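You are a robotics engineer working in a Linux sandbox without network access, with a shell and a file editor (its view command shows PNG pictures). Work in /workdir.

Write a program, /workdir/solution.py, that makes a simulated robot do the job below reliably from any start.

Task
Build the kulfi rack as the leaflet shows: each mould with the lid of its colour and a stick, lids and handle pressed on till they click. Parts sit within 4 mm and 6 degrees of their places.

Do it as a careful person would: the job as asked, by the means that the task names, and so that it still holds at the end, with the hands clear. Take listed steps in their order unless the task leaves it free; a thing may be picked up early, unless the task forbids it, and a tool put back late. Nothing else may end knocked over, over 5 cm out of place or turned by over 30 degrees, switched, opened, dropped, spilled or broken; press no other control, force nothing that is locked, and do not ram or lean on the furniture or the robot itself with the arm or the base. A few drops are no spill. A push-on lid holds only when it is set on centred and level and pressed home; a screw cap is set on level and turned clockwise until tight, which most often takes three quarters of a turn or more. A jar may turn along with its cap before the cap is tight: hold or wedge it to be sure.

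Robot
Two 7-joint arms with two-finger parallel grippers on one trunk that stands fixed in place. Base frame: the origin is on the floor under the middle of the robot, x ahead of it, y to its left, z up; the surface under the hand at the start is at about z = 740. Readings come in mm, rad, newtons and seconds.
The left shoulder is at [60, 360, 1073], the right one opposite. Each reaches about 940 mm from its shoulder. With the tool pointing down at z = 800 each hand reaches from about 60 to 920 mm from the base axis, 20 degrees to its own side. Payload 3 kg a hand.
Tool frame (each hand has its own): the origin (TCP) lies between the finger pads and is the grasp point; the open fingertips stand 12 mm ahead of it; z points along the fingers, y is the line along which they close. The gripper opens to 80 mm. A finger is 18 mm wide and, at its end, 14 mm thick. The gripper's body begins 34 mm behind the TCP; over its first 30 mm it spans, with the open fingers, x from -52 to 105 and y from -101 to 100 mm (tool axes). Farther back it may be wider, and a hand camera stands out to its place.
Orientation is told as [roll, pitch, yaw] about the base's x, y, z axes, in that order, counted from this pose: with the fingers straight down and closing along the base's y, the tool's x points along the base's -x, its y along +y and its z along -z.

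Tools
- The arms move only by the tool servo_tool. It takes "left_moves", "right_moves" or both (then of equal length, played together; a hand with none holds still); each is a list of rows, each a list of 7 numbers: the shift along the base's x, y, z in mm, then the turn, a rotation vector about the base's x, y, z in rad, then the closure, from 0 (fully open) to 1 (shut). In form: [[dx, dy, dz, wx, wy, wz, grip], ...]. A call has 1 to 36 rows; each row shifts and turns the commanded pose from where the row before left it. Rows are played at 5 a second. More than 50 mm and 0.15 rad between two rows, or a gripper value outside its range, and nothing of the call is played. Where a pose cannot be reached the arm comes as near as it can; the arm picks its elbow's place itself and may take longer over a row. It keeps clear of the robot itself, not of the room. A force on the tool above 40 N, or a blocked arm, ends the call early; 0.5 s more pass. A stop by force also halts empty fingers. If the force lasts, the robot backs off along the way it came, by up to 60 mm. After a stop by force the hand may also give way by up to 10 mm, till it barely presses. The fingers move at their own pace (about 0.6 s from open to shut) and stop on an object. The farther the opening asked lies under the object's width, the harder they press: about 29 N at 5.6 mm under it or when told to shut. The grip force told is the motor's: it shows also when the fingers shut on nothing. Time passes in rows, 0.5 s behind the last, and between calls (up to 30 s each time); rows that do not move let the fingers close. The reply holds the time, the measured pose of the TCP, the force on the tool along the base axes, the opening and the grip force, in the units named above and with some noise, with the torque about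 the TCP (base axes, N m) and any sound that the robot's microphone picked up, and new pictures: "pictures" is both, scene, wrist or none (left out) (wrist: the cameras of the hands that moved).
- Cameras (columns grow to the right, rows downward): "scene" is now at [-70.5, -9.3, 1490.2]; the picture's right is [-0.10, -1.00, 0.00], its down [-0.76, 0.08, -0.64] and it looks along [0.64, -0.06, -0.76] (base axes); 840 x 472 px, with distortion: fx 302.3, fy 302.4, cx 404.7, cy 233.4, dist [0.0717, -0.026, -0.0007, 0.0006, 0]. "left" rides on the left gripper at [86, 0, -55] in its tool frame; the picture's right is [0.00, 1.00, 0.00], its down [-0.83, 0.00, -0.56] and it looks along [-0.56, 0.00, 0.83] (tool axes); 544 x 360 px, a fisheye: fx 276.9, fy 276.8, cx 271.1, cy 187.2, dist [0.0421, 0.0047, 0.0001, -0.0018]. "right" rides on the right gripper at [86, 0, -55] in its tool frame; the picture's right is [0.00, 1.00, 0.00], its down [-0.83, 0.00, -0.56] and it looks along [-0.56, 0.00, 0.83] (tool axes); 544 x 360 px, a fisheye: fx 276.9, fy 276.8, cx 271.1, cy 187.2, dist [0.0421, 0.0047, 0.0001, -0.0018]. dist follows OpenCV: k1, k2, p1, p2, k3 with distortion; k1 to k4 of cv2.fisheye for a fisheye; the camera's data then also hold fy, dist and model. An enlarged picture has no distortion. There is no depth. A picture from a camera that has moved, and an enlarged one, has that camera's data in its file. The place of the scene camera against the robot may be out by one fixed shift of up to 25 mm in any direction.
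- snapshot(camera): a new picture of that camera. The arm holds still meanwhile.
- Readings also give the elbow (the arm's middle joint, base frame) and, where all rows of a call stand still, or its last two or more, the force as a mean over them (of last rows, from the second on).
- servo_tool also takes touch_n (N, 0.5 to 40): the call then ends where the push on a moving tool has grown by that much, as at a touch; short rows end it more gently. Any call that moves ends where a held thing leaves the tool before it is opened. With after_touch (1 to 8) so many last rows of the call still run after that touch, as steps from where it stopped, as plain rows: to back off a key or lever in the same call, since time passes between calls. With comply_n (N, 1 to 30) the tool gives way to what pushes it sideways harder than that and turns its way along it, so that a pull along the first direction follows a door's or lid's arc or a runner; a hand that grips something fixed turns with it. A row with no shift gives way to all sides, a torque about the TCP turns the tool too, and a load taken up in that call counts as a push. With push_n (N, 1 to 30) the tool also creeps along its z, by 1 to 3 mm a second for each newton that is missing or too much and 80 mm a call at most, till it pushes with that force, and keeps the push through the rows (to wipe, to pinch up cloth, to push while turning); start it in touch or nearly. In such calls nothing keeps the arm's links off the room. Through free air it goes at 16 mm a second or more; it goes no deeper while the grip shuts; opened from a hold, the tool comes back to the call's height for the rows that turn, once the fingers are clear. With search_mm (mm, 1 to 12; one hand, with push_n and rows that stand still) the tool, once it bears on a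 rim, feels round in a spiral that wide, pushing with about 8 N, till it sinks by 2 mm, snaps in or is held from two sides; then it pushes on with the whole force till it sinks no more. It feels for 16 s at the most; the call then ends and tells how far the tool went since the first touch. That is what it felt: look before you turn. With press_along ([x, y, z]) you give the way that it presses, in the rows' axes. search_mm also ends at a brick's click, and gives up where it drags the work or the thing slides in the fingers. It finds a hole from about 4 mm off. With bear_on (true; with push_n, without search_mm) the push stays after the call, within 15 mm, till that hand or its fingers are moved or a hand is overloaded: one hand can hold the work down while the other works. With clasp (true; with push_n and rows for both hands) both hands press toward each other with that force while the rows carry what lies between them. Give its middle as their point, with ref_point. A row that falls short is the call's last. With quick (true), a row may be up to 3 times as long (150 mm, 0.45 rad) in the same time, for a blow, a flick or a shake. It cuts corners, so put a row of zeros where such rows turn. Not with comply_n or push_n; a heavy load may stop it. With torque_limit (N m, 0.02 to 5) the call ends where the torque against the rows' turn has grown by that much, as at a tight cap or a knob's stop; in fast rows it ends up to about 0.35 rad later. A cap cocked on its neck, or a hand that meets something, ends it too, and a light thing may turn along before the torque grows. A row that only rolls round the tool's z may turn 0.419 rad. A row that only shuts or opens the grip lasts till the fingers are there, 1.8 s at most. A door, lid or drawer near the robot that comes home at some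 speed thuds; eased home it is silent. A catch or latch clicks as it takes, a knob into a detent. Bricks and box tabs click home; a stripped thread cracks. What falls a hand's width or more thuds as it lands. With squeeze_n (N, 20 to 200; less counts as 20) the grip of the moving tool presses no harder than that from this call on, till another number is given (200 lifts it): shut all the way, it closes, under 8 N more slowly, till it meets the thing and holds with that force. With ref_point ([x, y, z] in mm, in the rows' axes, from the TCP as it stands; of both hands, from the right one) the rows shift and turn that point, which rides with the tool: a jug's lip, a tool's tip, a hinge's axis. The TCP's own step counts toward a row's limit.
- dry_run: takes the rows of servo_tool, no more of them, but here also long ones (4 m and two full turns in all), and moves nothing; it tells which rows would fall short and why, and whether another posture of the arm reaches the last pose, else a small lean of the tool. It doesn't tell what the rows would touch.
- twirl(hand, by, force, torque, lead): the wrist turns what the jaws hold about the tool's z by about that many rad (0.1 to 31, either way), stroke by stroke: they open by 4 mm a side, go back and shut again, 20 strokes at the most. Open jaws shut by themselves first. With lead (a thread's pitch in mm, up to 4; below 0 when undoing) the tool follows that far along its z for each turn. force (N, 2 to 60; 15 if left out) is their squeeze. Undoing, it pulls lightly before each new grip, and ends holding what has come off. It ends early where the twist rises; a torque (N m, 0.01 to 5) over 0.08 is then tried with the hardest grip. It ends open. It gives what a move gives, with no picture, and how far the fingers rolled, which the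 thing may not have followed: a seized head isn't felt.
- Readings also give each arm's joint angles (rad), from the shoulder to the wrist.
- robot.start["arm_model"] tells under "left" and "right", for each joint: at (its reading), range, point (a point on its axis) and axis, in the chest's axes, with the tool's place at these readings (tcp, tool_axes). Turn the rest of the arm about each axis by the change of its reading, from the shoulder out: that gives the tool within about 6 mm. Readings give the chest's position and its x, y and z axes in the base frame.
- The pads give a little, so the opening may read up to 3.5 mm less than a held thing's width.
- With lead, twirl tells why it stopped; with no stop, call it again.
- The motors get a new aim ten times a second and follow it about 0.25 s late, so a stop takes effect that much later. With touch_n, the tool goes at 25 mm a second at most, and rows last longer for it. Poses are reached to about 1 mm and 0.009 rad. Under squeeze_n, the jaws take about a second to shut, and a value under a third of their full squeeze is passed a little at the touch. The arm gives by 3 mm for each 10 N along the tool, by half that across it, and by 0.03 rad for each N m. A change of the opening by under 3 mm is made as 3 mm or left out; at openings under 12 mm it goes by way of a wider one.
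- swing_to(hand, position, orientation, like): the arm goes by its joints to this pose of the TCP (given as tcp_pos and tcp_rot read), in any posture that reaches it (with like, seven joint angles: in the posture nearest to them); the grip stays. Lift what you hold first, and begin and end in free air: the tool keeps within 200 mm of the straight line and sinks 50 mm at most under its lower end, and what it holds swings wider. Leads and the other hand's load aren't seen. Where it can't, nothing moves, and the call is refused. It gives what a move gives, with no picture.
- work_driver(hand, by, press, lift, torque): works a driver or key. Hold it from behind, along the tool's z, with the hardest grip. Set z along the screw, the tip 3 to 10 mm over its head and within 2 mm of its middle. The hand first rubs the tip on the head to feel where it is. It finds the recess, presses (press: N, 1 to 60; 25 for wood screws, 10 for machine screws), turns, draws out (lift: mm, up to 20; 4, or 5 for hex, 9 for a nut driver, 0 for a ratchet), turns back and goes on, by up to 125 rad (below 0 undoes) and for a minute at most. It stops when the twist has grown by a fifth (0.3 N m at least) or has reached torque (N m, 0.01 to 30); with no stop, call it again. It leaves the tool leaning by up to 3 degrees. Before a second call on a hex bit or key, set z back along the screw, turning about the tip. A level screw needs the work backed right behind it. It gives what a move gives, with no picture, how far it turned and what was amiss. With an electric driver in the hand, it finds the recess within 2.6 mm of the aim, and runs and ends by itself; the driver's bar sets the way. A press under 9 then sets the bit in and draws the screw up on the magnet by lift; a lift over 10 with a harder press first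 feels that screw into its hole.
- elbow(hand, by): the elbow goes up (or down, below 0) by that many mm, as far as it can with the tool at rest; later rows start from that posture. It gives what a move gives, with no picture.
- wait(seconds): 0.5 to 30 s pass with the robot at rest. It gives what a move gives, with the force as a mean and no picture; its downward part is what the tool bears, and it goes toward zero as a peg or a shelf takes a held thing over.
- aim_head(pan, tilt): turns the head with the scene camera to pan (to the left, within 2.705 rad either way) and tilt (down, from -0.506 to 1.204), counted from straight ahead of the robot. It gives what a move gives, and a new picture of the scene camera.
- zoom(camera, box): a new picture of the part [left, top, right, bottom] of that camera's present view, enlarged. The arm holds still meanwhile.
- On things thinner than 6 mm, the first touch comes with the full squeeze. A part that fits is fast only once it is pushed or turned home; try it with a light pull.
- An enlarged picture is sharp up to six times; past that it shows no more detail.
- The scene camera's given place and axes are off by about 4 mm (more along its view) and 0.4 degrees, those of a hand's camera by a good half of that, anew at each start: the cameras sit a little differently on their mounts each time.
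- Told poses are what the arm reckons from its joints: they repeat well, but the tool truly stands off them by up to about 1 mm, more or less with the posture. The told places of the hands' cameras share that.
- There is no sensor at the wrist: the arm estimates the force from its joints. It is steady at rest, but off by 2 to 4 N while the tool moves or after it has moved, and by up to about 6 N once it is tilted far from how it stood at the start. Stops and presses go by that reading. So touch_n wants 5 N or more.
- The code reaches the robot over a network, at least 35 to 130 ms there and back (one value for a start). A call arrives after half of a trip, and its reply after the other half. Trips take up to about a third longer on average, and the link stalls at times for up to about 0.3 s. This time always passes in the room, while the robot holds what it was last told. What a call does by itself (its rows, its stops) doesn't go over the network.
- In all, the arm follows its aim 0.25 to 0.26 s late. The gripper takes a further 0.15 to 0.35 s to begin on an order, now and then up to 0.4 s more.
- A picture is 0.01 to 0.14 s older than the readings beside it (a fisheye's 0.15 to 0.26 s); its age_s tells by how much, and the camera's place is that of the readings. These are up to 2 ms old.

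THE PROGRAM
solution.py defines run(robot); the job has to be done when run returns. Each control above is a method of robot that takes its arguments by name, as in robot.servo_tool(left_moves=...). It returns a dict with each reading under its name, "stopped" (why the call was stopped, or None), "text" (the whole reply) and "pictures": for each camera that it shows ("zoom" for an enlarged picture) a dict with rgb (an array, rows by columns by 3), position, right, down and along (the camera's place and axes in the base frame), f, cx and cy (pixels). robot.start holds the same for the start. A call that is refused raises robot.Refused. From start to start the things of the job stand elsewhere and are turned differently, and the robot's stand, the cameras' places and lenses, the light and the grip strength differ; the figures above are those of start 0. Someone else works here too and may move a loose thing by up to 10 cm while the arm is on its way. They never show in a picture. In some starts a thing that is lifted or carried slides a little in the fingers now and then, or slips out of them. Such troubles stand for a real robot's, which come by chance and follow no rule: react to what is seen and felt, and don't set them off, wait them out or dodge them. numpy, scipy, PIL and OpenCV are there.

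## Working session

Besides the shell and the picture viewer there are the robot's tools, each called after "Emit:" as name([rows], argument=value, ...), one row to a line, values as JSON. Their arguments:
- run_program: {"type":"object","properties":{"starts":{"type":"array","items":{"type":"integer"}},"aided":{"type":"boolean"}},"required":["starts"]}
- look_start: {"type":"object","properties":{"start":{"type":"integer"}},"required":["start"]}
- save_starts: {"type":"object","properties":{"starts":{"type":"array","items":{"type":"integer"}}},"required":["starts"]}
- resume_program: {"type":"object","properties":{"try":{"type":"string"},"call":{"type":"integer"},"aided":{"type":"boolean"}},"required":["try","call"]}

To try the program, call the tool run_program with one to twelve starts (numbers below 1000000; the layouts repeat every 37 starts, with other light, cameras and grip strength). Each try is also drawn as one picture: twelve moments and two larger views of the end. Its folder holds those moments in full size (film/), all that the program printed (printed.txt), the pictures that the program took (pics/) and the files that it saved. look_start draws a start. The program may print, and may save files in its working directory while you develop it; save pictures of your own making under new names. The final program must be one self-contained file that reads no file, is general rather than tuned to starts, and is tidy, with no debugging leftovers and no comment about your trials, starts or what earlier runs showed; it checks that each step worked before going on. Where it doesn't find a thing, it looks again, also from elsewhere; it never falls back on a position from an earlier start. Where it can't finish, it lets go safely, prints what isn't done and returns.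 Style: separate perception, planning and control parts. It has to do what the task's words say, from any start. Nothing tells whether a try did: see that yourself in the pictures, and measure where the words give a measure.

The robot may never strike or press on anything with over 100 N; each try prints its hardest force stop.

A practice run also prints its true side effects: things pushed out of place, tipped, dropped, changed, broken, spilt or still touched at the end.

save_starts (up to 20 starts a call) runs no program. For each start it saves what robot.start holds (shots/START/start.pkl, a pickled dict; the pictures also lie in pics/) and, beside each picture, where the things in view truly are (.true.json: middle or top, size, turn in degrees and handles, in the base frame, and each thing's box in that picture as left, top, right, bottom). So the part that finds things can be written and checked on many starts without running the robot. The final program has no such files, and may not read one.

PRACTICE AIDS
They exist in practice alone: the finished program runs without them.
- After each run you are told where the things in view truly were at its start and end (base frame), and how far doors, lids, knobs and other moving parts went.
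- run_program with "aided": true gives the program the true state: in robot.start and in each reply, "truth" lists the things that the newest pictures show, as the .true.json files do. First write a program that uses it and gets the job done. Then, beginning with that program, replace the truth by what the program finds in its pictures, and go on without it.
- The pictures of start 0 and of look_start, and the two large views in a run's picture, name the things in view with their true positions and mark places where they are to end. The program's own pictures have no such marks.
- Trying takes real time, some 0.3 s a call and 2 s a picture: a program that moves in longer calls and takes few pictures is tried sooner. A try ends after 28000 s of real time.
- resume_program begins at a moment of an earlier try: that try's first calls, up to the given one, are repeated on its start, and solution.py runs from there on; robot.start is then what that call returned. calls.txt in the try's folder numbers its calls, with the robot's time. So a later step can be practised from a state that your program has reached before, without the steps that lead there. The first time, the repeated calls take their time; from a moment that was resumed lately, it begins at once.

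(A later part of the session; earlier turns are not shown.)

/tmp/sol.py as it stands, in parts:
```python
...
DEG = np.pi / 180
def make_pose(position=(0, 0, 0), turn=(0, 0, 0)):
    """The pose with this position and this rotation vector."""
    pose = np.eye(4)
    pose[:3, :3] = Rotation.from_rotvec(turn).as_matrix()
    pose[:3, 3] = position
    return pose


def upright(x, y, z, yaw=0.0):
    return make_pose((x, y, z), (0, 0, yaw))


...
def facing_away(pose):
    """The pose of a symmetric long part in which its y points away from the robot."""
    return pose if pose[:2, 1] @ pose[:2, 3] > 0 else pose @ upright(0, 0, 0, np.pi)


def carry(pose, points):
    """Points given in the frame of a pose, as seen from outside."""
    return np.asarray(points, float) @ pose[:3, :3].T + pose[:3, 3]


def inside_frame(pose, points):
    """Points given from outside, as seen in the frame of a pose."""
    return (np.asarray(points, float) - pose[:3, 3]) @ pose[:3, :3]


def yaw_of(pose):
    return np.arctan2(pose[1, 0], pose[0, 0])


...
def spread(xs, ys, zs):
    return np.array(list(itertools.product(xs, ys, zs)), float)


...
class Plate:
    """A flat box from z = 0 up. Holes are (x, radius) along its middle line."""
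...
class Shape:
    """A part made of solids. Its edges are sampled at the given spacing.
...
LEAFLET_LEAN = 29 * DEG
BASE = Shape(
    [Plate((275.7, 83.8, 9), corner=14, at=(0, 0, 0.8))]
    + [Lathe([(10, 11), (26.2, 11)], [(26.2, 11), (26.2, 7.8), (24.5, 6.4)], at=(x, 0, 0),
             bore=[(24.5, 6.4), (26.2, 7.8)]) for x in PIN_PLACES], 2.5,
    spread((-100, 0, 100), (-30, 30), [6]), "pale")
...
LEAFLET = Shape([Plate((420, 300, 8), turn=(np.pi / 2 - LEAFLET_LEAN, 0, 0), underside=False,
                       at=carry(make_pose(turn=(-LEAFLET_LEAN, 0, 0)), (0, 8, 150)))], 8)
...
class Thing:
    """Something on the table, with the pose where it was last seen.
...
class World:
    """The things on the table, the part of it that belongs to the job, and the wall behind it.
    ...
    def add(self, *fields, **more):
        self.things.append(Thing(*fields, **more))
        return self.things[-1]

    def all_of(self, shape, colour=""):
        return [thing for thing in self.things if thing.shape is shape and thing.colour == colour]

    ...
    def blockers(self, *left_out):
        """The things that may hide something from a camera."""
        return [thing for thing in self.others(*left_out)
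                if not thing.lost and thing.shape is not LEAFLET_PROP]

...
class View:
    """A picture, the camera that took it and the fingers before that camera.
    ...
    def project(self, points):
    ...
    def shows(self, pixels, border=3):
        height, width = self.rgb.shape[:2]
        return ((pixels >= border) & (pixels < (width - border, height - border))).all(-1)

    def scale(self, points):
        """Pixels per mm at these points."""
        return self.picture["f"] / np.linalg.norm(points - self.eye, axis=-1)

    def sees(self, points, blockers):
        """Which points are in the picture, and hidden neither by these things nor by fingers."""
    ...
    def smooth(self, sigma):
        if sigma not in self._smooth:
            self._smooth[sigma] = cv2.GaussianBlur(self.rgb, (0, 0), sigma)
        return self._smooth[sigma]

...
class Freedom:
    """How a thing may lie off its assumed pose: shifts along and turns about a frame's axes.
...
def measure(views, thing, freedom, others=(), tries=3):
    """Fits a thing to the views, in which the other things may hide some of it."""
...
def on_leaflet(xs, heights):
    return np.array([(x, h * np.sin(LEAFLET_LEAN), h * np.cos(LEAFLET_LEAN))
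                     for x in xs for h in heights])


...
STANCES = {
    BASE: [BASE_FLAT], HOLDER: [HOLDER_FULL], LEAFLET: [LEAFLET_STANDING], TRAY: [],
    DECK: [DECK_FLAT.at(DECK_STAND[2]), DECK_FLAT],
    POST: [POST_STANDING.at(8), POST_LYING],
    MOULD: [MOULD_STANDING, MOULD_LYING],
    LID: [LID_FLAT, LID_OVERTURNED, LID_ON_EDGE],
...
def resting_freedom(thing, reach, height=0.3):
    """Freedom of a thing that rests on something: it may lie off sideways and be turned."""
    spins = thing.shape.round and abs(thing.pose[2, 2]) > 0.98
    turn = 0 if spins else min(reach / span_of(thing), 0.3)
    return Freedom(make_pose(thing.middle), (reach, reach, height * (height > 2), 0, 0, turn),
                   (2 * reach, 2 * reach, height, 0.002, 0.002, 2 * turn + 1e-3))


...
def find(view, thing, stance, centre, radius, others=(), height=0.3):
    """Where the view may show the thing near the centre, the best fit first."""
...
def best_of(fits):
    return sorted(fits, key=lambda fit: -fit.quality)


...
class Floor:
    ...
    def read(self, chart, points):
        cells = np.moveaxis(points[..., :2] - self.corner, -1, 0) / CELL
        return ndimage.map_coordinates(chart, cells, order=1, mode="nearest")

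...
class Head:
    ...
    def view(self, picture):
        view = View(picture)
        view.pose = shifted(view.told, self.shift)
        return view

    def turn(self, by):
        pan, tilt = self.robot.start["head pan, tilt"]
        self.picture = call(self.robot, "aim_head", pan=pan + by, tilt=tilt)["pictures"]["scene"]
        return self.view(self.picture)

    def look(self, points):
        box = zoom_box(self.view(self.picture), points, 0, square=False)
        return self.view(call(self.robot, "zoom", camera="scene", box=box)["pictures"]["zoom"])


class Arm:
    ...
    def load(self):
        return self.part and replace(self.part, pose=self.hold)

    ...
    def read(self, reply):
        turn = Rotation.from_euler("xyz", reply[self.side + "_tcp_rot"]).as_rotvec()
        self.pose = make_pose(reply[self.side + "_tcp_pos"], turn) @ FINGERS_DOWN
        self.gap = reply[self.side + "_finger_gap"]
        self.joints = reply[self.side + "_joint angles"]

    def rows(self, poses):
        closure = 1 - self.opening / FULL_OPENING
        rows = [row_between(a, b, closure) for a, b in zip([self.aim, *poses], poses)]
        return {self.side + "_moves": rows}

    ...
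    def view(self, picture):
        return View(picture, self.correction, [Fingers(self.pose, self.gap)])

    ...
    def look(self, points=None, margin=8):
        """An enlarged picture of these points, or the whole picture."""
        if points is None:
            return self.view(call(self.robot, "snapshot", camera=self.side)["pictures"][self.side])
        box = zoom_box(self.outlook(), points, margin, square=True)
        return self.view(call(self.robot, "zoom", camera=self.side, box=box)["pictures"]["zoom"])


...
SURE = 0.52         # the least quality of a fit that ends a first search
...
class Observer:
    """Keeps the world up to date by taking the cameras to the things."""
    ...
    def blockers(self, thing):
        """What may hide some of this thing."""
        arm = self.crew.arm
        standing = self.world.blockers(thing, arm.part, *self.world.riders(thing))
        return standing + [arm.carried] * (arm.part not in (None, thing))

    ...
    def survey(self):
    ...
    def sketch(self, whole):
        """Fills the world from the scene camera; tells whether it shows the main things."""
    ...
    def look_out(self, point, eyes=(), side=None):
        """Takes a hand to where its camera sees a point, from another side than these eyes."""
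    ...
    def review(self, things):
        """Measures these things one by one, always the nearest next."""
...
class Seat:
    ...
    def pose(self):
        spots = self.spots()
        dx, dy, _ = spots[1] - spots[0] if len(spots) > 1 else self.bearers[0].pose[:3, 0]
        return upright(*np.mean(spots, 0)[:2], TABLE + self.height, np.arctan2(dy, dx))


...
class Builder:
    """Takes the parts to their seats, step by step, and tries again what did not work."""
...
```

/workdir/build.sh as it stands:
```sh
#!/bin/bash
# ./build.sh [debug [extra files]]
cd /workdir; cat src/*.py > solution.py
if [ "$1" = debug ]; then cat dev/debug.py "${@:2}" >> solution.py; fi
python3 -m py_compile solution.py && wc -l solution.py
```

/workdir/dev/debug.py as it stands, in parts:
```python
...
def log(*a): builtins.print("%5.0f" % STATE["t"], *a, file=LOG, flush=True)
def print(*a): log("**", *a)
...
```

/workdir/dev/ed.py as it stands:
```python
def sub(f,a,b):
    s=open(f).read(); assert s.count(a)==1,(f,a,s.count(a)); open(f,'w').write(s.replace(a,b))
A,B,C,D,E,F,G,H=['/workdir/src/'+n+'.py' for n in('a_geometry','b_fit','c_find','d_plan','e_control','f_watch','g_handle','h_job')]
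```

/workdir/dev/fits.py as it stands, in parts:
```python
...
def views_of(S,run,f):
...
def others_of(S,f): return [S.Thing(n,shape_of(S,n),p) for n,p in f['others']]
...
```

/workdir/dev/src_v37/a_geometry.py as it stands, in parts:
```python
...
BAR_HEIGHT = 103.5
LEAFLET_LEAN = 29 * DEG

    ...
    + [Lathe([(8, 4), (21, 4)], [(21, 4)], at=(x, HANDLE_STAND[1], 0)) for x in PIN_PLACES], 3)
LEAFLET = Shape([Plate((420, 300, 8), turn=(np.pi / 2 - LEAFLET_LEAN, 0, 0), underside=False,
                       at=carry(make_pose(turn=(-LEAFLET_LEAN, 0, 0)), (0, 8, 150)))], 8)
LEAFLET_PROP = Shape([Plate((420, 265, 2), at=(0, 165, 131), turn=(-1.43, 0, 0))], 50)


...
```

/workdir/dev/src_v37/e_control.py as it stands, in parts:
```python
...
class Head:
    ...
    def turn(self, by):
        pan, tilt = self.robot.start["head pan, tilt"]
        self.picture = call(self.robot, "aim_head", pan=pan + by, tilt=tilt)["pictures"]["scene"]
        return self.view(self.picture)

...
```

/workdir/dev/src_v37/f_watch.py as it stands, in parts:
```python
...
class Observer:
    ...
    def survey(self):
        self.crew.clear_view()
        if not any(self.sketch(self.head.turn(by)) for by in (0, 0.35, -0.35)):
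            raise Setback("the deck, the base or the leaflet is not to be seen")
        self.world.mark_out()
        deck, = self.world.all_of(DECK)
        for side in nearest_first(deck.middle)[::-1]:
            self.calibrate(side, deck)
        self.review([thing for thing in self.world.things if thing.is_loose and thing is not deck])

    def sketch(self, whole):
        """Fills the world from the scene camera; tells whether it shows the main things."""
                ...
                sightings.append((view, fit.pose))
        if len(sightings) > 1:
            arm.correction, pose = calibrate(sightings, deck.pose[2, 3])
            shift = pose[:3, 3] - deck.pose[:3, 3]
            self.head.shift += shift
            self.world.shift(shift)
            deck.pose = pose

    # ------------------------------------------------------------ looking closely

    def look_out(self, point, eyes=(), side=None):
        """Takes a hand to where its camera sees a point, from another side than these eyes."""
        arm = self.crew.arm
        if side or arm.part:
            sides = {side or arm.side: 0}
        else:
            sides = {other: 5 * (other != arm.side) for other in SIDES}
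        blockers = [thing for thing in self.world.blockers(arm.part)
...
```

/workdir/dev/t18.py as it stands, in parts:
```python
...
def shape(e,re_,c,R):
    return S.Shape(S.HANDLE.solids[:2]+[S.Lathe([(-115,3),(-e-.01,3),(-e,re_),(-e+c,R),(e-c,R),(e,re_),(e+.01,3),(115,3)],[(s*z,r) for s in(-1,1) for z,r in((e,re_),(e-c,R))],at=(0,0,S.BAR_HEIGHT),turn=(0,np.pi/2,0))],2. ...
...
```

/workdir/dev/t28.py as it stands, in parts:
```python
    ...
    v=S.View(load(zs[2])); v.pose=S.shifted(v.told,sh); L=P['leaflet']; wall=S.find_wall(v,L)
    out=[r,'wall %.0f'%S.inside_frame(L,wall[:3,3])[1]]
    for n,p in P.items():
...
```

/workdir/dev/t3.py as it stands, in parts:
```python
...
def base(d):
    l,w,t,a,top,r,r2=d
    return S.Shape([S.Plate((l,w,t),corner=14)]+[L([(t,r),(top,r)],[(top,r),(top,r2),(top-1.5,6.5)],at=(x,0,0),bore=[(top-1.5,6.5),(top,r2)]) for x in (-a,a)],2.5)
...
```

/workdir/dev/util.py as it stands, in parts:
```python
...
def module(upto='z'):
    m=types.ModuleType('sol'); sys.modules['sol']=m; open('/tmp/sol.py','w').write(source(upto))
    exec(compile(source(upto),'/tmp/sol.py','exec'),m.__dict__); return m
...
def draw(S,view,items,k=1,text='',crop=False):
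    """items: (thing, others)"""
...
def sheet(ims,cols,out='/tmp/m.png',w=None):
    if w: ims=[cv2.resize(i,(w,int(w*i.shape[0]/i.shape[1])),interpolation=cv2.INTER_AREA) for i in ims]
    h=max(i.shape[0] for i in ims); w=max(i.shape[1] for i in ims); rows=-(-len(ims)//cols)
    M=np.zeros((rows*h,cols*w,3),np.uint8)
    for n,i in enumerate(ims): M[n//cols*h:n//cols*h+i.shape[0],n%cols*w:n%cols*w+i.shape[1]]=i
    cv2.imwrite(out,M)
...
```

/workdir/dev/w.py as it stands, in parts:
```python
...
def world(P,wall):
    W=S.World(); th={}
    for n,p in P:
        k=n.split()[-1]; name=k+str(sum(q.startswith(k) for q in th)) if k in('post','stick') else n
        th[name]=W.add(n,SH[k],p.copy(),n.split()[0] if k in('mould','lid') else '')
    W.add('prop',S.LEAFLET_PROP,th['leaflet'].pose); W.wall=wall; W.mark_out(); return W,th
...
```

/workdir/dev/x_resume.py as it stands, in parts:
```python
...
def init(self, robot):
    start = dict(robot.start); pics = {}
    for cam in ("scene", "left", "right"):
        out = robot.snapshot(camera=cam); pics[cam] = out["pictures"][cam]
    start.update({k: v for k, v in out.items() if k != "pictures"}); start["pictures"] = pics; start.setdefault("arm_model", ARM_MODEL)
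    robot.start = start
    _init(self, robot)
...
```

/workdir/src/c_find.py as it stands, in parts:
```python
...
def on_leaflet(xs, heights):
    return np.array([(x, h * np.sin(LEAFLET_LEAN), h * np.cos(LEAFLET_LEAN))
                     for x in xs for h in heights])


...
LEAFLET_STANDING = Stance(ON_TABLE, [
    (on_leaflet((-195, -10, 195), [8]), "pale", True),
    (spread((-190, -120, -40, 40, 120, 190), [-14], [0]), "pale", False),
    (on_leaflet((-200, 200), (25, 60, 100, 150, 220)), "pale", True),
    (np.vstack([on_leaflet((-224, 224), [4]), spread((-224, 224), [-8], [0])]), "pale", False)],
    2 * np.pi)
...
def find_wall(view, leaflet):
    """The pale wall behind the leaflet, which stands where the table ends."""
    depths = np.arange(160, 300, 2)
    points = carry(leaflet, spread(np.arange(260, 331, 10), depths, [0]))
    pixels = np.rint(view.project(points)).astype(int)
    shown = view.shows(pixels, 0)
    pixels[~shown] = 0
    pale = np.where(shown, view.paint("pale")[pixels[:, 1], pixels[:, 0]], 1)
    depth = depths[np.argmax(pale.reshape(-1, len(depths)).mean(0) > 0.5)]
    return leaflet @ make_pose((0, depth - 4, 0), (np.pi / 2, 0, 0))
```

```bash
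cd /workdir/dev; cat > t60.py <<'E'
from fits import *
import re
S=module()
for run in sorted(glob.glob('/workdir/runs/03[0-5]*')+glob.glob('/workdir/runs/040*')):
    if not os.path.exists(run+'/fits.pkl'): continue
    F=pickle.load(open(run+'/fits.pkl','rb')); seen=set(); rows=[]
    for f in F[12:]:
        if len(f['calls'])!=1 or f['calls'][0] in seen or 'cxs' not in f: continue
        L=[p for n,p in f['others'] if n=='leaflet']
        if not L or f['cams'][0][2,3]>1200: continue
        seen.add(f['calls'][0]); L=L[0]
        if len(rows)>60: break
        try: v=views_of(S,run,f)[0]
        except Exception: continue
        xs=np.arange(-195,196,10.); P=S.carry(L,S.spread(xs,[-2],[2]))
        ok=v.sees(P,[o for o in others_of(S,f) if o.name not in('leaflet','prop')])&v.shows(v.project(P),25)&(v.scale(P)>0.7)
        if ok.sum()<6: continue
        ys=np.arange(-14,10,.25); e=S.inside_frame(L,v.eye)
        G=S.carry(L,S.spread(xs[ok],ys,[0])); uv=v.project(G).astype(np.float32).reshape(ok.sum(),-1,2)
        prof=cv2.remap(v.smooth(0.8)[...,2],uv,None,cv2.INTER_LINEAR)
        d=np.gradient(prof,axis=1); y=ys[d.argmax(1)]
        if np.percentile(y,75)-np.percentile(y,25)<2.5: rows.append((np.median(xs[ok]),e[1]/e[2],np.median(y)))
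    if len(rows)>6:
        R=np.array(rows); A=np.c_[np.ones(len(R)),-R[:,1],R[:,0]/200]; k=np.ones(len(R),bool)
        for _ in range(3):
            c=np.linalg.lstsq(A[k],R[k,2],rcond=None)[0]; k=abs(A@c-R[:,2])<max(1,2*np.median(abs(A@c-R[:,2])))
        print(run.split('/')[-1],len(R),'y0 %.1f z0 %.1f tilt/200 %.1f'%tuple(c),'slopes %.2f..%.2f'%(R[:,1].min(),R[:,1].max()),'rms %.1f'%np.std((A@c-R[:,2])[k]))
E
time python3 t60.py
```

```text
030_start12 17 y0 -5.3 z0 4.2 tilt/200 -3.9 slopes -1.29..-0.14 rms 0.4
030_start2 61 y0 -7.1 z0 8.9 tilt/200 -1.0 slopes -1.46..0.26 rms 0.4
030_start3 15 y0 -5.7 z0 4.6 tilt/200 -2.9 slopes -1.37..0.18 rms 0.5
030_start5 61 y0 -3.4 z0 3.3 tilt/200 -1.2 slopes -1.36..0.16 rms 0.4
030_start7 9 y0 -2.6 z0 4.9 tilt/200 -2.5 slopes -1.35..-0.21 rms 1.5
030_start9 61 y0 -2.6 z0 3.6 tilt/200 -0.2 slopes -0.94..0.18 rms 1.6
032_start102 20 y0 -1.4 z0 4.2 tilt/200 -1.6 slopes -2.25..-0.35 rms 0.4
032_start103 27 y0 -6.2 z0 5.1 tilt/200 -0.2 slopes -1.26..0.00 rms 0.4
032_start104 18 y0 -4.3 z0 7.6 tilt/200 0.2 slopes -1.44..0.09 rms 0.3
032_start105 17 y0 -3.6 z0 4.6 tilt/200 -1.7 slopes -1.61..0.43 rms 0.2
032_start106 19 y0 -8.1 z0 5.2 tilt/200 0.6 slopes -1.39..-0.26 rms 0.3
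032_start107 21 y0 -1.6 z0 4.7 tilt/200 0.0 slopes -1.78..-0.42 rms 0.3
032_start108 16 y0 -1.2 z0 4.3 tilt/200 0.9 slopes -2.36..-0.35 rms 0.5
032_start109 33 y0 -4.9 z0 6.5 tilt/200 -4.9 slopes -1.40..-0.11 rms 0.3
032_start110 12 y0 -2.2 z0 4.2 tilt/200 -1.0 slopes -3.68..-0.11 rms 0.2
032_start111 61 y0 -6.8 z0 5.5 tilt/200 -2.5 slopes -2.11..0.12 rms 0.3
032_start112 11 y0 2.4 z0 -2.0 tilt/200 -1.4 slopes -4.02..-0.55 rms 0.9
032_start113 20 y0 -2.3 z0 2.8 tilt/200 -0.8 slopes -1.43..0.20 rms 0.5
033_start109 14 y0 -4.8 z0 6.7 tilt/200 -4.9 slopes -1.56..-0.40 rms 0.5
033_start111 19 y0 -6.5 z0 5.2 tilt/200 -0.9 slopes -2.08..-0.20 rms 0.3
033_start114 10 y0 -9.8 z0 12.2 tilt/200 -4.9 slopes -1.37..-0.25 rms 0.4
033_start115 13 y0 -5.5 z0 5.5 tilt/200 -1.8 slopes -1.32..-0.24 rms 0.4
033_start116 25 y0 -3.1 z0 4.8 tilt/200 -1.7 slopes -1.37..-0.04 rms 1.0
033_start117 10 y0 -5.6 z0 9.0 tilt/200 -5.7 slopes -1.89..-0.26 rms 0.4
033_start118 17 y0 -3.3 z0 5.1 tilt/200 -2.5 slopes -1.35..0.17 rms 0.7
033_start119 16 y0 -4.8 z0 6.5 tilt/200 -2.6 slopes -2.01..-0.24 rms 0.3
033_start121 11 y0 -8.6 z0 7.8 tilt/200 -3.2 slopes -1.62..0.18 rms 0.9
033_start122 24 y0 -6.3 z0 5.6 tilt/200 -1.1 slopes -1.82..-0.17 rms 0.4
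033_start123 15 y0 -5.1 z0 6.1 tilt/200 -2.2 slopes -1.92..-0.29 rms 0.2
034_start122 20 y0 -6.2 z0 5.8 tilt/200 -1.0 slopes -1.79..-0.18 rms 0.3
034_start124 20 y0 -13.3 z0 2.2 tilt/200 -1.3 slopes -1.39..-0.32 rms 0.3
034_start125 17 y0 -4.5 z0 4.1 tilt/200 -0.1 slopes -1.60..-0.25 rms 0.6
034_start126 16 y0 -2.9 z0 7.3 tilt/200 -2.7 slopes -1.93..-0.35 rms 0.4
034_start127 16 y0 -4.2 z0 4.9 tilt/200 0.1 slopes -2.03..-0.43 rms 0.4
034_start129 11 y0 -5.4 z0 6.2 tilt/200 -4.2 slopes -2.26..-0.04 rms 0.3
034_start130 9 y0 -8.4 z0 6.9 tilt/200 1.1 slopes -2.03..-0.22 rms 0.4
034_start131 12 y0 -10.5 z0 4.4 tilt/200 3.3 slopes -1.45..-0.49 rms 0.4
034_start134 21 y0 -0.1 z0 3.6 tilt/200 2.5 slopes -2.29..-0.40 rms 0.4
035_start130 61 y0 -4.2 z0 3.9 tilt/200 -1.6 slopes -2.05..0.09 rms 0.3
035_start19 9 y0 -9.7 z0 7.9 tilt/200 0.4 slopes -1.08..-0.28 rms 0.4
035_start3 61 y0 -5.2 z0 4.4 tilt/200 1.6 slopes -1.37..0.08 rms 0.4
035_start8 38 y0 -6.0 z0 6.6 tilt/200 -3.6 slopes -1.37..0.17 rms 0.6
040_start141 27 y0 -2.7 z0 5.7 tilt/200 -4.2 slopes -0.95..0.33 rms 0.4
real	1m4.531s
user	0m59.349s
sys	0m2.652s
```

```bash
cd /workdir/dev; cat > t61.py <<'E'
from fits import *
S=module(); ims=[]
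for r in ('040_start141','035_start3','035_start130','032_start111','030_start5','030_start2'):
    run='/workdir/runs/'+r
    F=pickle.load(open(run+'/fits.pkl','rb')); seen=set(); V=[]
    for f in F[12:]:
        if len(f['calls'])!=1 or f['calls'][0] in seen or 'cxs' not in f or abs(f['fs'][0]-277)>15: continue
        L=[p for n,p in f['others'] if n=='leaflet']
        if not L or f['cams'][0][2,3]>1200: continue
        seen.add(f['calls'][0]); t=S.Thing('leaflet',S.LEAFLET,L[0])
        v=views_of(S,run,f)[0]
        if v.rgb.shape[0]!=360 or any(np.linalg.norm(v.eye-u.eye)<30 for u in V): continue
        if v.shows(v.project(t.points)).mean()>0.4 and S.inside_frame(t.pose,v.eye)[1]<60: V.append(v); o=[x for x in others_of(S,f) if x.name not in('leaflet','prop')]
    if len(V)<3: print(r,len(V)); continue
    V=V[:10]; t.pose=t.pose@S.make_pose((0,-4.7,5))
    fit=S.measure(V,t,S.Freedom(t.pose,(5,5,5,0.02,0,0.015),(10,10,10,.04,.005,.04)),o)
    D=np.linalg.inv(L[0])@fit.pose
    print(r,len(V),'q%.2f'%fit.quality,D[:3,3],S.Rotation.from_matrix(D[:3,:3]).as_rotvec()/S.DEG)
    for v in V[:2]: ims.append(draw(S,v,[(S.replace(t,pose=fit.pose),o)],1,r))
sheet(ims[:6],3,w=500)
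E
time python3 t61.py
```

```text
040_start141 10 q0.64 [ 4.12 -2.19  3.97] [-0.66 -0.45 -1.31]
035_start3 10 q0.72 [-2.7  -5.86  4.93] [-0.59  0.35  0.62]
035_start130 10 q0.70 [ 0.58 -4.14  5.21] [-0.65 -0.89 -0.56]
032_start111 10 q0.83 [ 0.74 -6.8   5.11] [-0.77 -0.38 -0.63]
030_start5 10 q0.78 [ 1.35 -4.28  3.87] [-1.4  -0.04 -0.27]
030_start2 10 q0.85 [ 2.42 -4.19  4.34] [-0.64 -1.06 -1.27]
real	0m11.479s
user	0m11.292s
sys	0m0.346s
```

View /tmp/m.png

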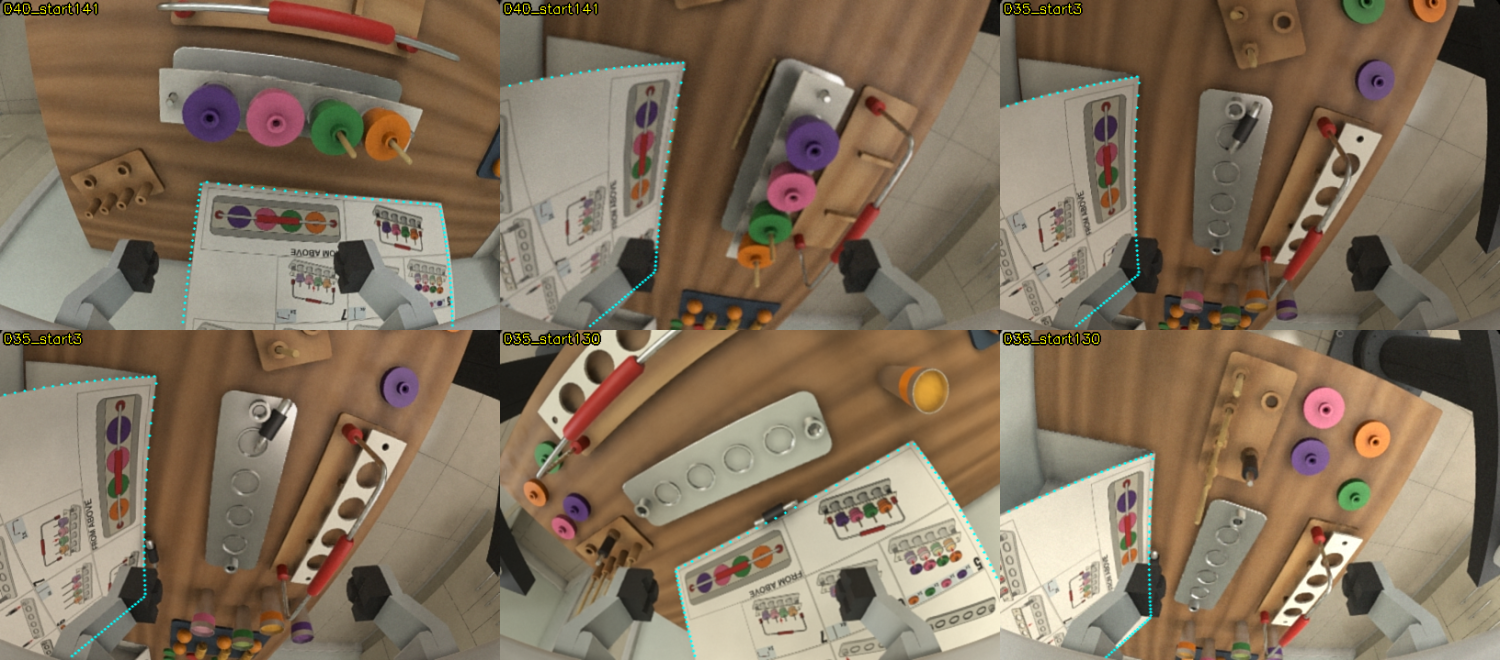

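```bash
cd /workdir/dev; cat > t62.py <<'E'
from fits import *
S=module()
for run in sorted(glob.glob('/workdir/runs/037*')+glob.glob('/workdir/runs/034*')):
    f=sorted(glob.glob(run+'/pics/*_scene.png'))[1]; v=S.View(load(f))
    deck=S.Thing('deck',S.DECK,S.ON_TABLE); fits=S.find(v,deck,S.STANCES[S.DECK][0],(550,50),600,height=25)
    P=S.facing_away(fits[0].pose); tray=S.upright(*P[:2,3],740,S.yaw_of(P))
    t=S.Thing('leaflet',S.LEAFLET,tray@S.make_pose((-50,290,0)))
    fits=S.best_of(S.find(v,t,S.STANCES[S.LEAFLET][0],t.pose[:3,3],260))
    print(run[-3:],'q%.2f'%fits[0].quality,S.inside_frame(tray,fits[0].pose[:3,3])[:2].round(1),'%.1f'%np.degrees(S.yaw_of(fits[0].pose)-S.yaw_of(tray)))
E
python3 t62.py > /tmp/old.txt; cat > /tmp/e3.py <<'E'
from ed import *
sub(A,'LEAFLET_LEAN = 29 * DEG','LEAFLET_FACE = make_pose((0, 0, 4.5), (-30 * DEG, 0, 0))    # its lower edge and its lean')
sub(A,'''LEAFLET = Shape([Plate((420, 300, 8), turn=(np.pi / 2 - LEAFLET_LEAN, 0, 0), underside=False,
                       at=carry(make_pose(turn=(-LEAFLET_LEAN, 0, 0)), (0, 8, 150)))], 8)
LEAFLET_PROP = Shape([Plate((420, 265, 2), at=(0, 165, 131), turn=(-1.43, 0, 0))], 50)
''','''LEAFLET = Shape([Plate((420, 300, 8), at=carry(LEAFLET_FACE, (0, 8, 150)), turn=(60 * DEG, 0, 0),
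                       underside=False)], 8)
LEAFLET_PROP = Shape([Plate((420, 265, 2), at=(0, 170, 131), turn=(-1.43, 0, 0))], 50)
''')
sub(C,'''    return np.array([(x, h * np.sin(LEAFLET_LEAN), h * np.cos(LEAFLET_LEAN))
                     for x in xs for h in heights])
''','''    return carry(LEAFLET_FACE, spread(xs, [0], heights))
''')
sub(C,'(on_leaflet((-195, -10, 195), [8]), "pale", True),','(on_leaflet((-195, -10, 195), [6]), "pale", True),')
sub(C,'(spread((-190, -120, -40, 40, 120, 190), [-14], [0]), "pale", False),','(spread((-190, -120, -40, 40, 120, 190), [-9], [0]), "pale", False),')
sub(C,'spread((-224, 224), [-8], [0])]), "pale", False)],','spread((-224, 224), [-3], [0])]), "pale", False)],')
sub(C,'depths = np.arange(160, 300, 2)','depths = np.arange(165, 305, 2)')
sub(F,'''        self.review([thing for thing in self.world.things if thing.is_loose and thing is not deck])
''','''        self.review([thing for thing in self.world.things if thing.is_loose and thing is not deck])
        self.measure_leaflet()
''')
sub(F,'''    # ------------------------------------------------------------ looking closely
''','''    def measure_leaflet(self):
        """Measures the leaflet from close by, since hands and parts come near it."""
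        leaflet, prop = *self.world.all_of(LEAFLET), *self.world.all_of(LEAFLET_PROP)
        eyes, views = [], []
        while len(views) < 2 and self.look_out(leaflet.pose[:3, 3], eyes):
            views.append(self.crew.arm.look())
            eyes.append(views[-1].eye)
        if views:
            fit = measure(views, leaflet, resting_freedom(leaflet, 7), self.blockers(leaflet))
            if fit.quality > SURE:
                leaflet.pose = prop.pose = fit.pose

    # ------------------------------------------------------------ looking closely
''')
E
PYTHONPATH=. python3 /tmp/e3.py; grep -n LEAFLET_LEAN ../src/*; python3 t62.py > /tmp/new.txt; paste /tmp/old.txt /tmp/new.txt
```

```text
122 q0.67 [-85.8 268.3] 4.5	122 q0.66 [-86.4 270.7] 4.7
124 q0.71 [-98.4 289.8] -1.8	124 q0.72 [-98.8 286.4] -1.9
125 q0.68 [-71.3 304.1] -0.8	125 q0.76 [-50.2 290.5] 2.6
126 q0.58 [-122.6  287.4] -1.4	126 q0.81 [-102.4  275.2] 1.5
127 q0.61 [-45.2 305.5] -5.1	127 q0.36 [-51.6 298.9] -10.4
128 q0.66 [-126.3  307.7] -0.3	128 q0.66 [-113.8  282.2] -1.4
129 q0.85 [-68.9 313.4] 1.2	129 q0.86 [-66.5 310. ] 1.1
130 q0.60 [-52.9 306.2] 0.1	130 q0.79 [-38.3 315.4] 1.0
131 q0.73 [-122.   302.4] -2.2	131 q0.77 [-122.3  297.2] -1.3
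132 q0.66 [-140.3  305.1] -4.3	132 q0.75 [-142.1  316.3] -4.3
133 q0.82 [-22.  324.3] -5.4	133 q0.66 [-37.8 322.6] -6.3
134 q0.69 [  1.7 288.2] -1.2	134 q0.72 [  1.7 284.5] -1.4
135 q0.75 [-65.7 288.4] -4.3	135 q0.65 [-56.6 284. ] -4.7
136 q0.78 [-80.  316.9] 1.6	136 q0.77 [-75.8 296.7] 2.5
137 q0.66 [-32.2 288.1] -0.5	137 q0.70 [-36.2 256.1] -0.4
138 q0.67 [-109.7  297.3] -4.8	138 q0.63 [-108.7  293.2] -4.5
139 q0.79 [-53.5 331.4] -3.0	139 q0.59 [-58.6 292. ] -3.1
140 q0.51 [-65.6 261.6] -2.8	140 q0.60 [-61.2 238.2] -1.0
141 q0.75 [-103.2  264.7] -2.3	141 q0.84 [-109.3  280.3] -0.8
142 q0.69 [-135.9  291.1] -5.0	142 q0.78 [-112.1  271.5] -3.2
143 q0.66 [-103.   299.9] -0.1	143 q0.83 [-80.9 278.6] 2.0
144 q0.70 [-129.7  276.7] -0.4	144 q0.75 [-117.5  249.8] 1.7
145 q0.63 [-65.6 309.5] 3.2	145 q0.60 [-63.7 304.1] 3.6
146 q0.62 [-16.6 311.5] 2.4	146 q0.62 [-15.9 307.4] 2.0
```

```bash
cd /workdir/dev; cat > t62.py <<'E'
from fits import *
import types
if sys.argv[1]=='old':
    S=types.ModuleType('sol'); sys.modules['sol']=S
    exec(compile(''.join(open(f).read() for f in sorted(glob.glob('/workdir/dev/src_v37/*.py'))),'x','exec'),S.__dict__)
else: S=module()
class Fake:
    class Refused(Exception): pass
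    def __init__(s,run):
        fs=sorted(glob.glob(run+'/pics/*.png'),key=lambda f:int(os.path.basename(f).split('_')[0]))
        s.fs=[f for f in fs if not os.path.basename(f).startswith('000')]; s.start={'pictures':{'scene':None},'head pan, tilt':(0,0)}
    def aim_head(s,**k): return {'pictures':{'scene':load(s.fs.pop(0))}}
    def zoom(s,**k): return {'pictures':{'zoom':load(s.fs.pop(0))}}
q=[]
_find=S.find
def find(v,t,*a,**k):
    out=_find(v,t,*a,**k)
    if t.name=='leaflet': q.append(out[0].quality if out else 0); raise_later.append(1)
    return out
raise_later=[]; S.find=find
_wall=S.find_wall
class Done(Exception): pass
def wall(v,l): raise Done(_wall(v,l))
S.find_wall=wall
for run in sorted(glob.glob('/workdir/runs/037*')+glob.glob('/workdir/runs/034*')+glob.glob('/workdir/runs/033*')+glob.glob('/workdir/runs/032*')):
    w=S.World(); o=S.Observer(Fake(run),types.SimpleNamespace(world=w,arm=types.SimpleNamespace(part=None)))
    try: o.sketch(o.head.turn(0))
    except Done as d: W=d.args[0]
    tray=w.all_of(S.TRAY)[0].pose; L=w.all_of(S.LEAFLET)[0].pose
    print(run[-12:].replace('_start',' '),'q%.2f'%q[-1],'%6.1f %6.1f'%tuple(S.inside_frame(tray,L[:3,3])[:2]),'%5.1f'%np.degrees(S.yaw_of(L)-S.yaw_of(tray)),'wall %.0f'%-S.inside_frame(W,tray[:3,3])[2])
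E
python3 t62.py old > /tmp/old.txt & python3 t62.py new > /tmp/new.txt; wait; paste /tmp/old.txt <(cut -c8- /tmp/new.txt)
```

```text
Traceback (most recent call last):
  File "/workdir/dev/t62.py", line 27, in <module>
    try: o.sketch(o.head.turn(0))
         ~~~~~~~~^^^^^^^^^^^^^^^^
  File "/tmp/sol.py", line 2151, in sketch
    self.discover(base, views[1:2], 200)
    ~~~~~~~~~~~~~^^^^^^^^^^^^^^^^^^^^^^^
  File "/tmp/sol.py", line 2175, in discover
    whole, others = self.world.assembly(thing), self.blockers(thing)
                                                ~~~~~~~~~~~~~^^^^^^^
  File "/tmp/sol.py", line 2117, in blockers
    return standing + [arm.carried] * (arm.part not in (None, thing))
                       ^^^^^^^^^^^
AttributeError: 'types.SimpleNamespace' object has no attribute 'carried'
Traceback (most recent call last):
  File "/workdir/dev/t62.py", line 27, in <module>
    try: o.sketch(o.head.turn(0))
         ~~~~~~~~^^^^^^^^^^^^^^^^
  File "x", line 2124, in sketch
  File "x", line 2148, in discover
  File "x", line 2091, in blockers
AttributeError: 'types.SimpleNamespace' object has no attribute 'carried'
```

```bash
cd /workdir/dev; sed -i 's/SimpleNamespace(part=None)/SimpleNamespace(part=None,carried=None)/' t62.py; python3 t62.py old > /tmp/old.txt & python3 t62.py new > /tmp/new.txt; wait; paste /tmp/old.txt <(cut -c8- /tmp/new.txt)
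```

```text
032 102 q0.85  -58.7  303.6  -2.5 wall -487	 q0.96  -58.8  300.2  -3.0 wall -486
032 103 q0.72  -77.4  252.6  -3.8 wall -425	 q0.76  -55.5  231.7  -1.8 wall -419
032 104 q0.82 -106.0  278.6  -1.4 wall -478	 q0.84 -103.1  274.5  -1.6 wall -474
032 105 q0.67 -111.6  284.4  -5.1 wall -507	 q0.82 -107.4  268.1  -3.6 wall -504
032 106 q0.76 -103.8  300.3  -0.1 wall -484	 q0.82  -80.8  278.3   2.0 wall -478
032 107 q0.87 -119.7  249.7   0.4 wall -464	 q0.95 -119.8  246.1  -0.1 wall -465
032 108 q0.73  -52.8  277.1   3.9 wall -458	 q0.78  -52.8  274.2   3.8 wall -462
032 109 q0.77  -13.7  289.6   2.8 wall -480	 q0.79  -12.7  285.5   2.3 wall -479
032 110 q0.64   -9.6  293.0   1.3 wall -481	 q0.80   -6.9  289.2   1.1 wall -478
032 111 q0.84  -62.1  306.3  -1.1 wall -507	 q0.82  -60.0  302.5  -1.3 wall -504
032 112 q0.81  -40.2  297.2   3.5 wall -487	 q0.79  -41.2  300.4   3.8 wall -483
032 113 q0.80 -116.7  262.8  -1.8 wall -503	 q0.83 -113.5  259.3  -1.9 wall -500
033 109 q0.76  -13.7  289.6   2.8 wall -480	 q0.79  -12.7  285.4   2.3 wall -479
033 111 q0.84  -62.1  306.3  -1.1 wall -507	 q0.82  -60.0  302.4  -1.3 wall -504
033 114 q0.85  -85.4  280.4   0.3 wall -479	 q0.83  -83.0  276.2   0.2 wall -476
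033 115 q0.63 -157.3  321.6 -14.1 wall -471	 q0.82 -139.4  297.9 -12.1 wall -471
033 116 q0.81  -34.8  271.0   9.5 wall -475	 q0.93  -33.9  268.0   9.6 wall -475
033 117 q0.79  -26.1  292.6  -3.4 wall -479	 q0.79  -24.3  288.9  -3.6 wall -476
033 118 q0.84 -115.5  276.9  -1.0 wall -471	 q0.83 -113.2  272.8  -1.2 wall -467
033 119 q0.66  -41.6  291.8  -2.1 wall -470	 q0.57  -21.5  280.4  -1.4 wall -467
033 120 q0.83  -51.3  299.1   1.7 wall -488	 q0.81  -48.3  294.9   1.6 wall -487
033 121 q0.71  -47.5  289.9  -2.9 wall -483	 q0.74  -45.4  285.6  -3.0 wall -482
033 122 q0.67  -90.0  270.7   4.7 wall -469	 q0.65  -91.7  274.8   5.1 wall -467
033 123 q0.84  -98.8  259.1  11.8 wall -466	 q0.83  -96.1  255.6  11.5 wall -463
034 122 q0.67  -90.0  270.6   4.7 wall -471	 q0.65  -91.7  274.7   5.1 wall -467
034 124 q0.68 -100.3  284.4  -2.1 wall -495	 q0.94 -103.2  269.2  -1.7 wall -491
034 125 q0.82  -44.5  281.2   0.7 wall -468	 q0.79  -41.8  276.9   0.6 wall -466
034 126 q0.80 -102.0  276.7   1.4 wall -469	 q0.85  -99.4  272.8   1.1 wall -466
034 127 q0.65  -35.2  276.5  -3.8 wall -458	 q0.73  -35.7  273.0  -4.4 wall -458
034 128 q0.73 -114.1  291.2  -1.4 wall -502	 q0.82 -108.6  272.2   0.3 wall -498
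034 129 q0.85  -61.0  305.3   0.4 wall -492	 q0.83  -58.5  301.5   0.3 wall -491
034 130 q0.84  -30.0  294.0   2.1 wall -485	 q0.82  -27.5  290.4   2.0 wall -482
034 131 q0.59 -129.9  299.5  -2.3 wall -504	 q0.97 -123.3  287.3  -1.2 wall -502
034 132 q0.66 -138.1  309.0  -4.8 wall -486	 q0.65 -141.4  293.7  -4.6 wall -482
034 133 q0.77  -17.3  317.2  -6.4 wall -489	 q0.82  -15.8  296.7  -5.0 wall -483
034 134 q0.82    0.6  276.0  -0.9 wall -460	 q0.95    0.6  272.5  -1.4 wall -461
037 135 q0.83  -58.3  300.4  -4.8 wall -476	 q0.81  -55.3  278.9  -3.4 wall -472
037 136 q0.79  -74.2  299.3   2.5 wall -488	 q0.77  -72.6  295.3   2.2 wall -489
037 137 q0.79  -35.5  270.3  -0.0 wall -468	 q0.95  -35.9  266.3  -0.3 wall -469
037 138 q0.83 -105.3  286.7  -3.8 wall -483	 q0.81 -102.6  282.9  -3.9 wall -480
037 139 q0.91  -58.5  301.9  -2.9 wall -481	 q0.96  -58.7  298.9  -3.3 wall -482
037 140 q0.62  -57.1  234.7  -1.6 wall -425	 q0.61  -54.7  230.8  -1.7 wall -422
037 141 q0.84 -107.5  279.7  -1.1 wall -480	 q0.83 -104.7  275.8  -1.2 wall -477
037 142 q0.62 -106.3  272.4  -4.8 wall -505	 q0.84 -107.2  268.5  -3.6 wall -502
037 143 q0.84  -82.0  281.5   1.9 wall -480	 q0.82  -79.7  277.5   1.7 wall -479
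037 144 q0.84 -119.3  250.5   0.6 wall -466	 q0.94 -119.2  246.7   0.0 wall -466
037 145 q0.68  -52.7  277.3   4.1 wall -458	 q0.77  -53.1  274.2   3.7 wall -460
037 146 q0.75  -13.1  290.0   3.1 wall -482	 q0.74  -12.6  286.5   2.6 wall -482
```

```bash
cd /workdir/dev; cat > /tmp/e4.py <<'E'
from ed import *
sub(F,'''        self.review([thing for thing in self.world.things if thing.is_loose and thing is not deck])
        self.measure_leaflet()
''','''        self.measure_leaflet()
        self.review([thing for thing in self.world.things if thing.is_loose and thing is not deck])
''')
sub(F,'''        """Measures the leaflet from close by, since hands and parts come near it."""
        leaflet, prop = *self.world.all_of(LEAFLET), *self.world.all_of(LEAFLET_PROP)
        eyes, views = [], []
        while len(views) < 2 and self.look_out(leaflet.pose[:3, 3], eyes):
            views.append(self.crew.arm.look())
            eyes.append(views[-1].eye)
        if views:
            fit = measure(views, leaflet, resting_freedom(leaflet, 7), self.blockers(leaflet))
            if fit.quality > SURE:
                leaflet.pose = prop.pose = fit.pose
''','''        """Measures the leaflet from over the base, since the hands will work close to it."""
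        (base,), (leaflet,), (prop,) = map(self.world.all_of, (BASE, LEAFLET, LEAFLET_PROP))
        views = []
        while len(views) < 3 and self.look_out(base.middle, [view.eye for view in views]):
            views.append(self.crew.arm.look())
        if views:
            fit = measure(views, leaflet, resting_freedom(leaflet, 30), self.blockers(leaflet), 8)
            if fit.quality > SURE:
                leaflet.pose = prop.pose = fit.pose
''')
E
PYTHONPATH=. python3 /tmp/e4.py; cat > x_leaf.py <<'E'


# ---- practice only: survey as far as the leaflet
def review(self, things): pass
Observer.review = review
def build(self):
    STATE.update(world=self.world, builder=self)
    self.observer.survey()
    log("** " + [l for l in open("log.txt") if "measure_leaflet" in l][-1].strip())
Builder.build = build
Builder.finish = lambda self: None
E
cd ..; ./build.sh debug dev/x_leaf.py
```

```text
2929 solution.py
```

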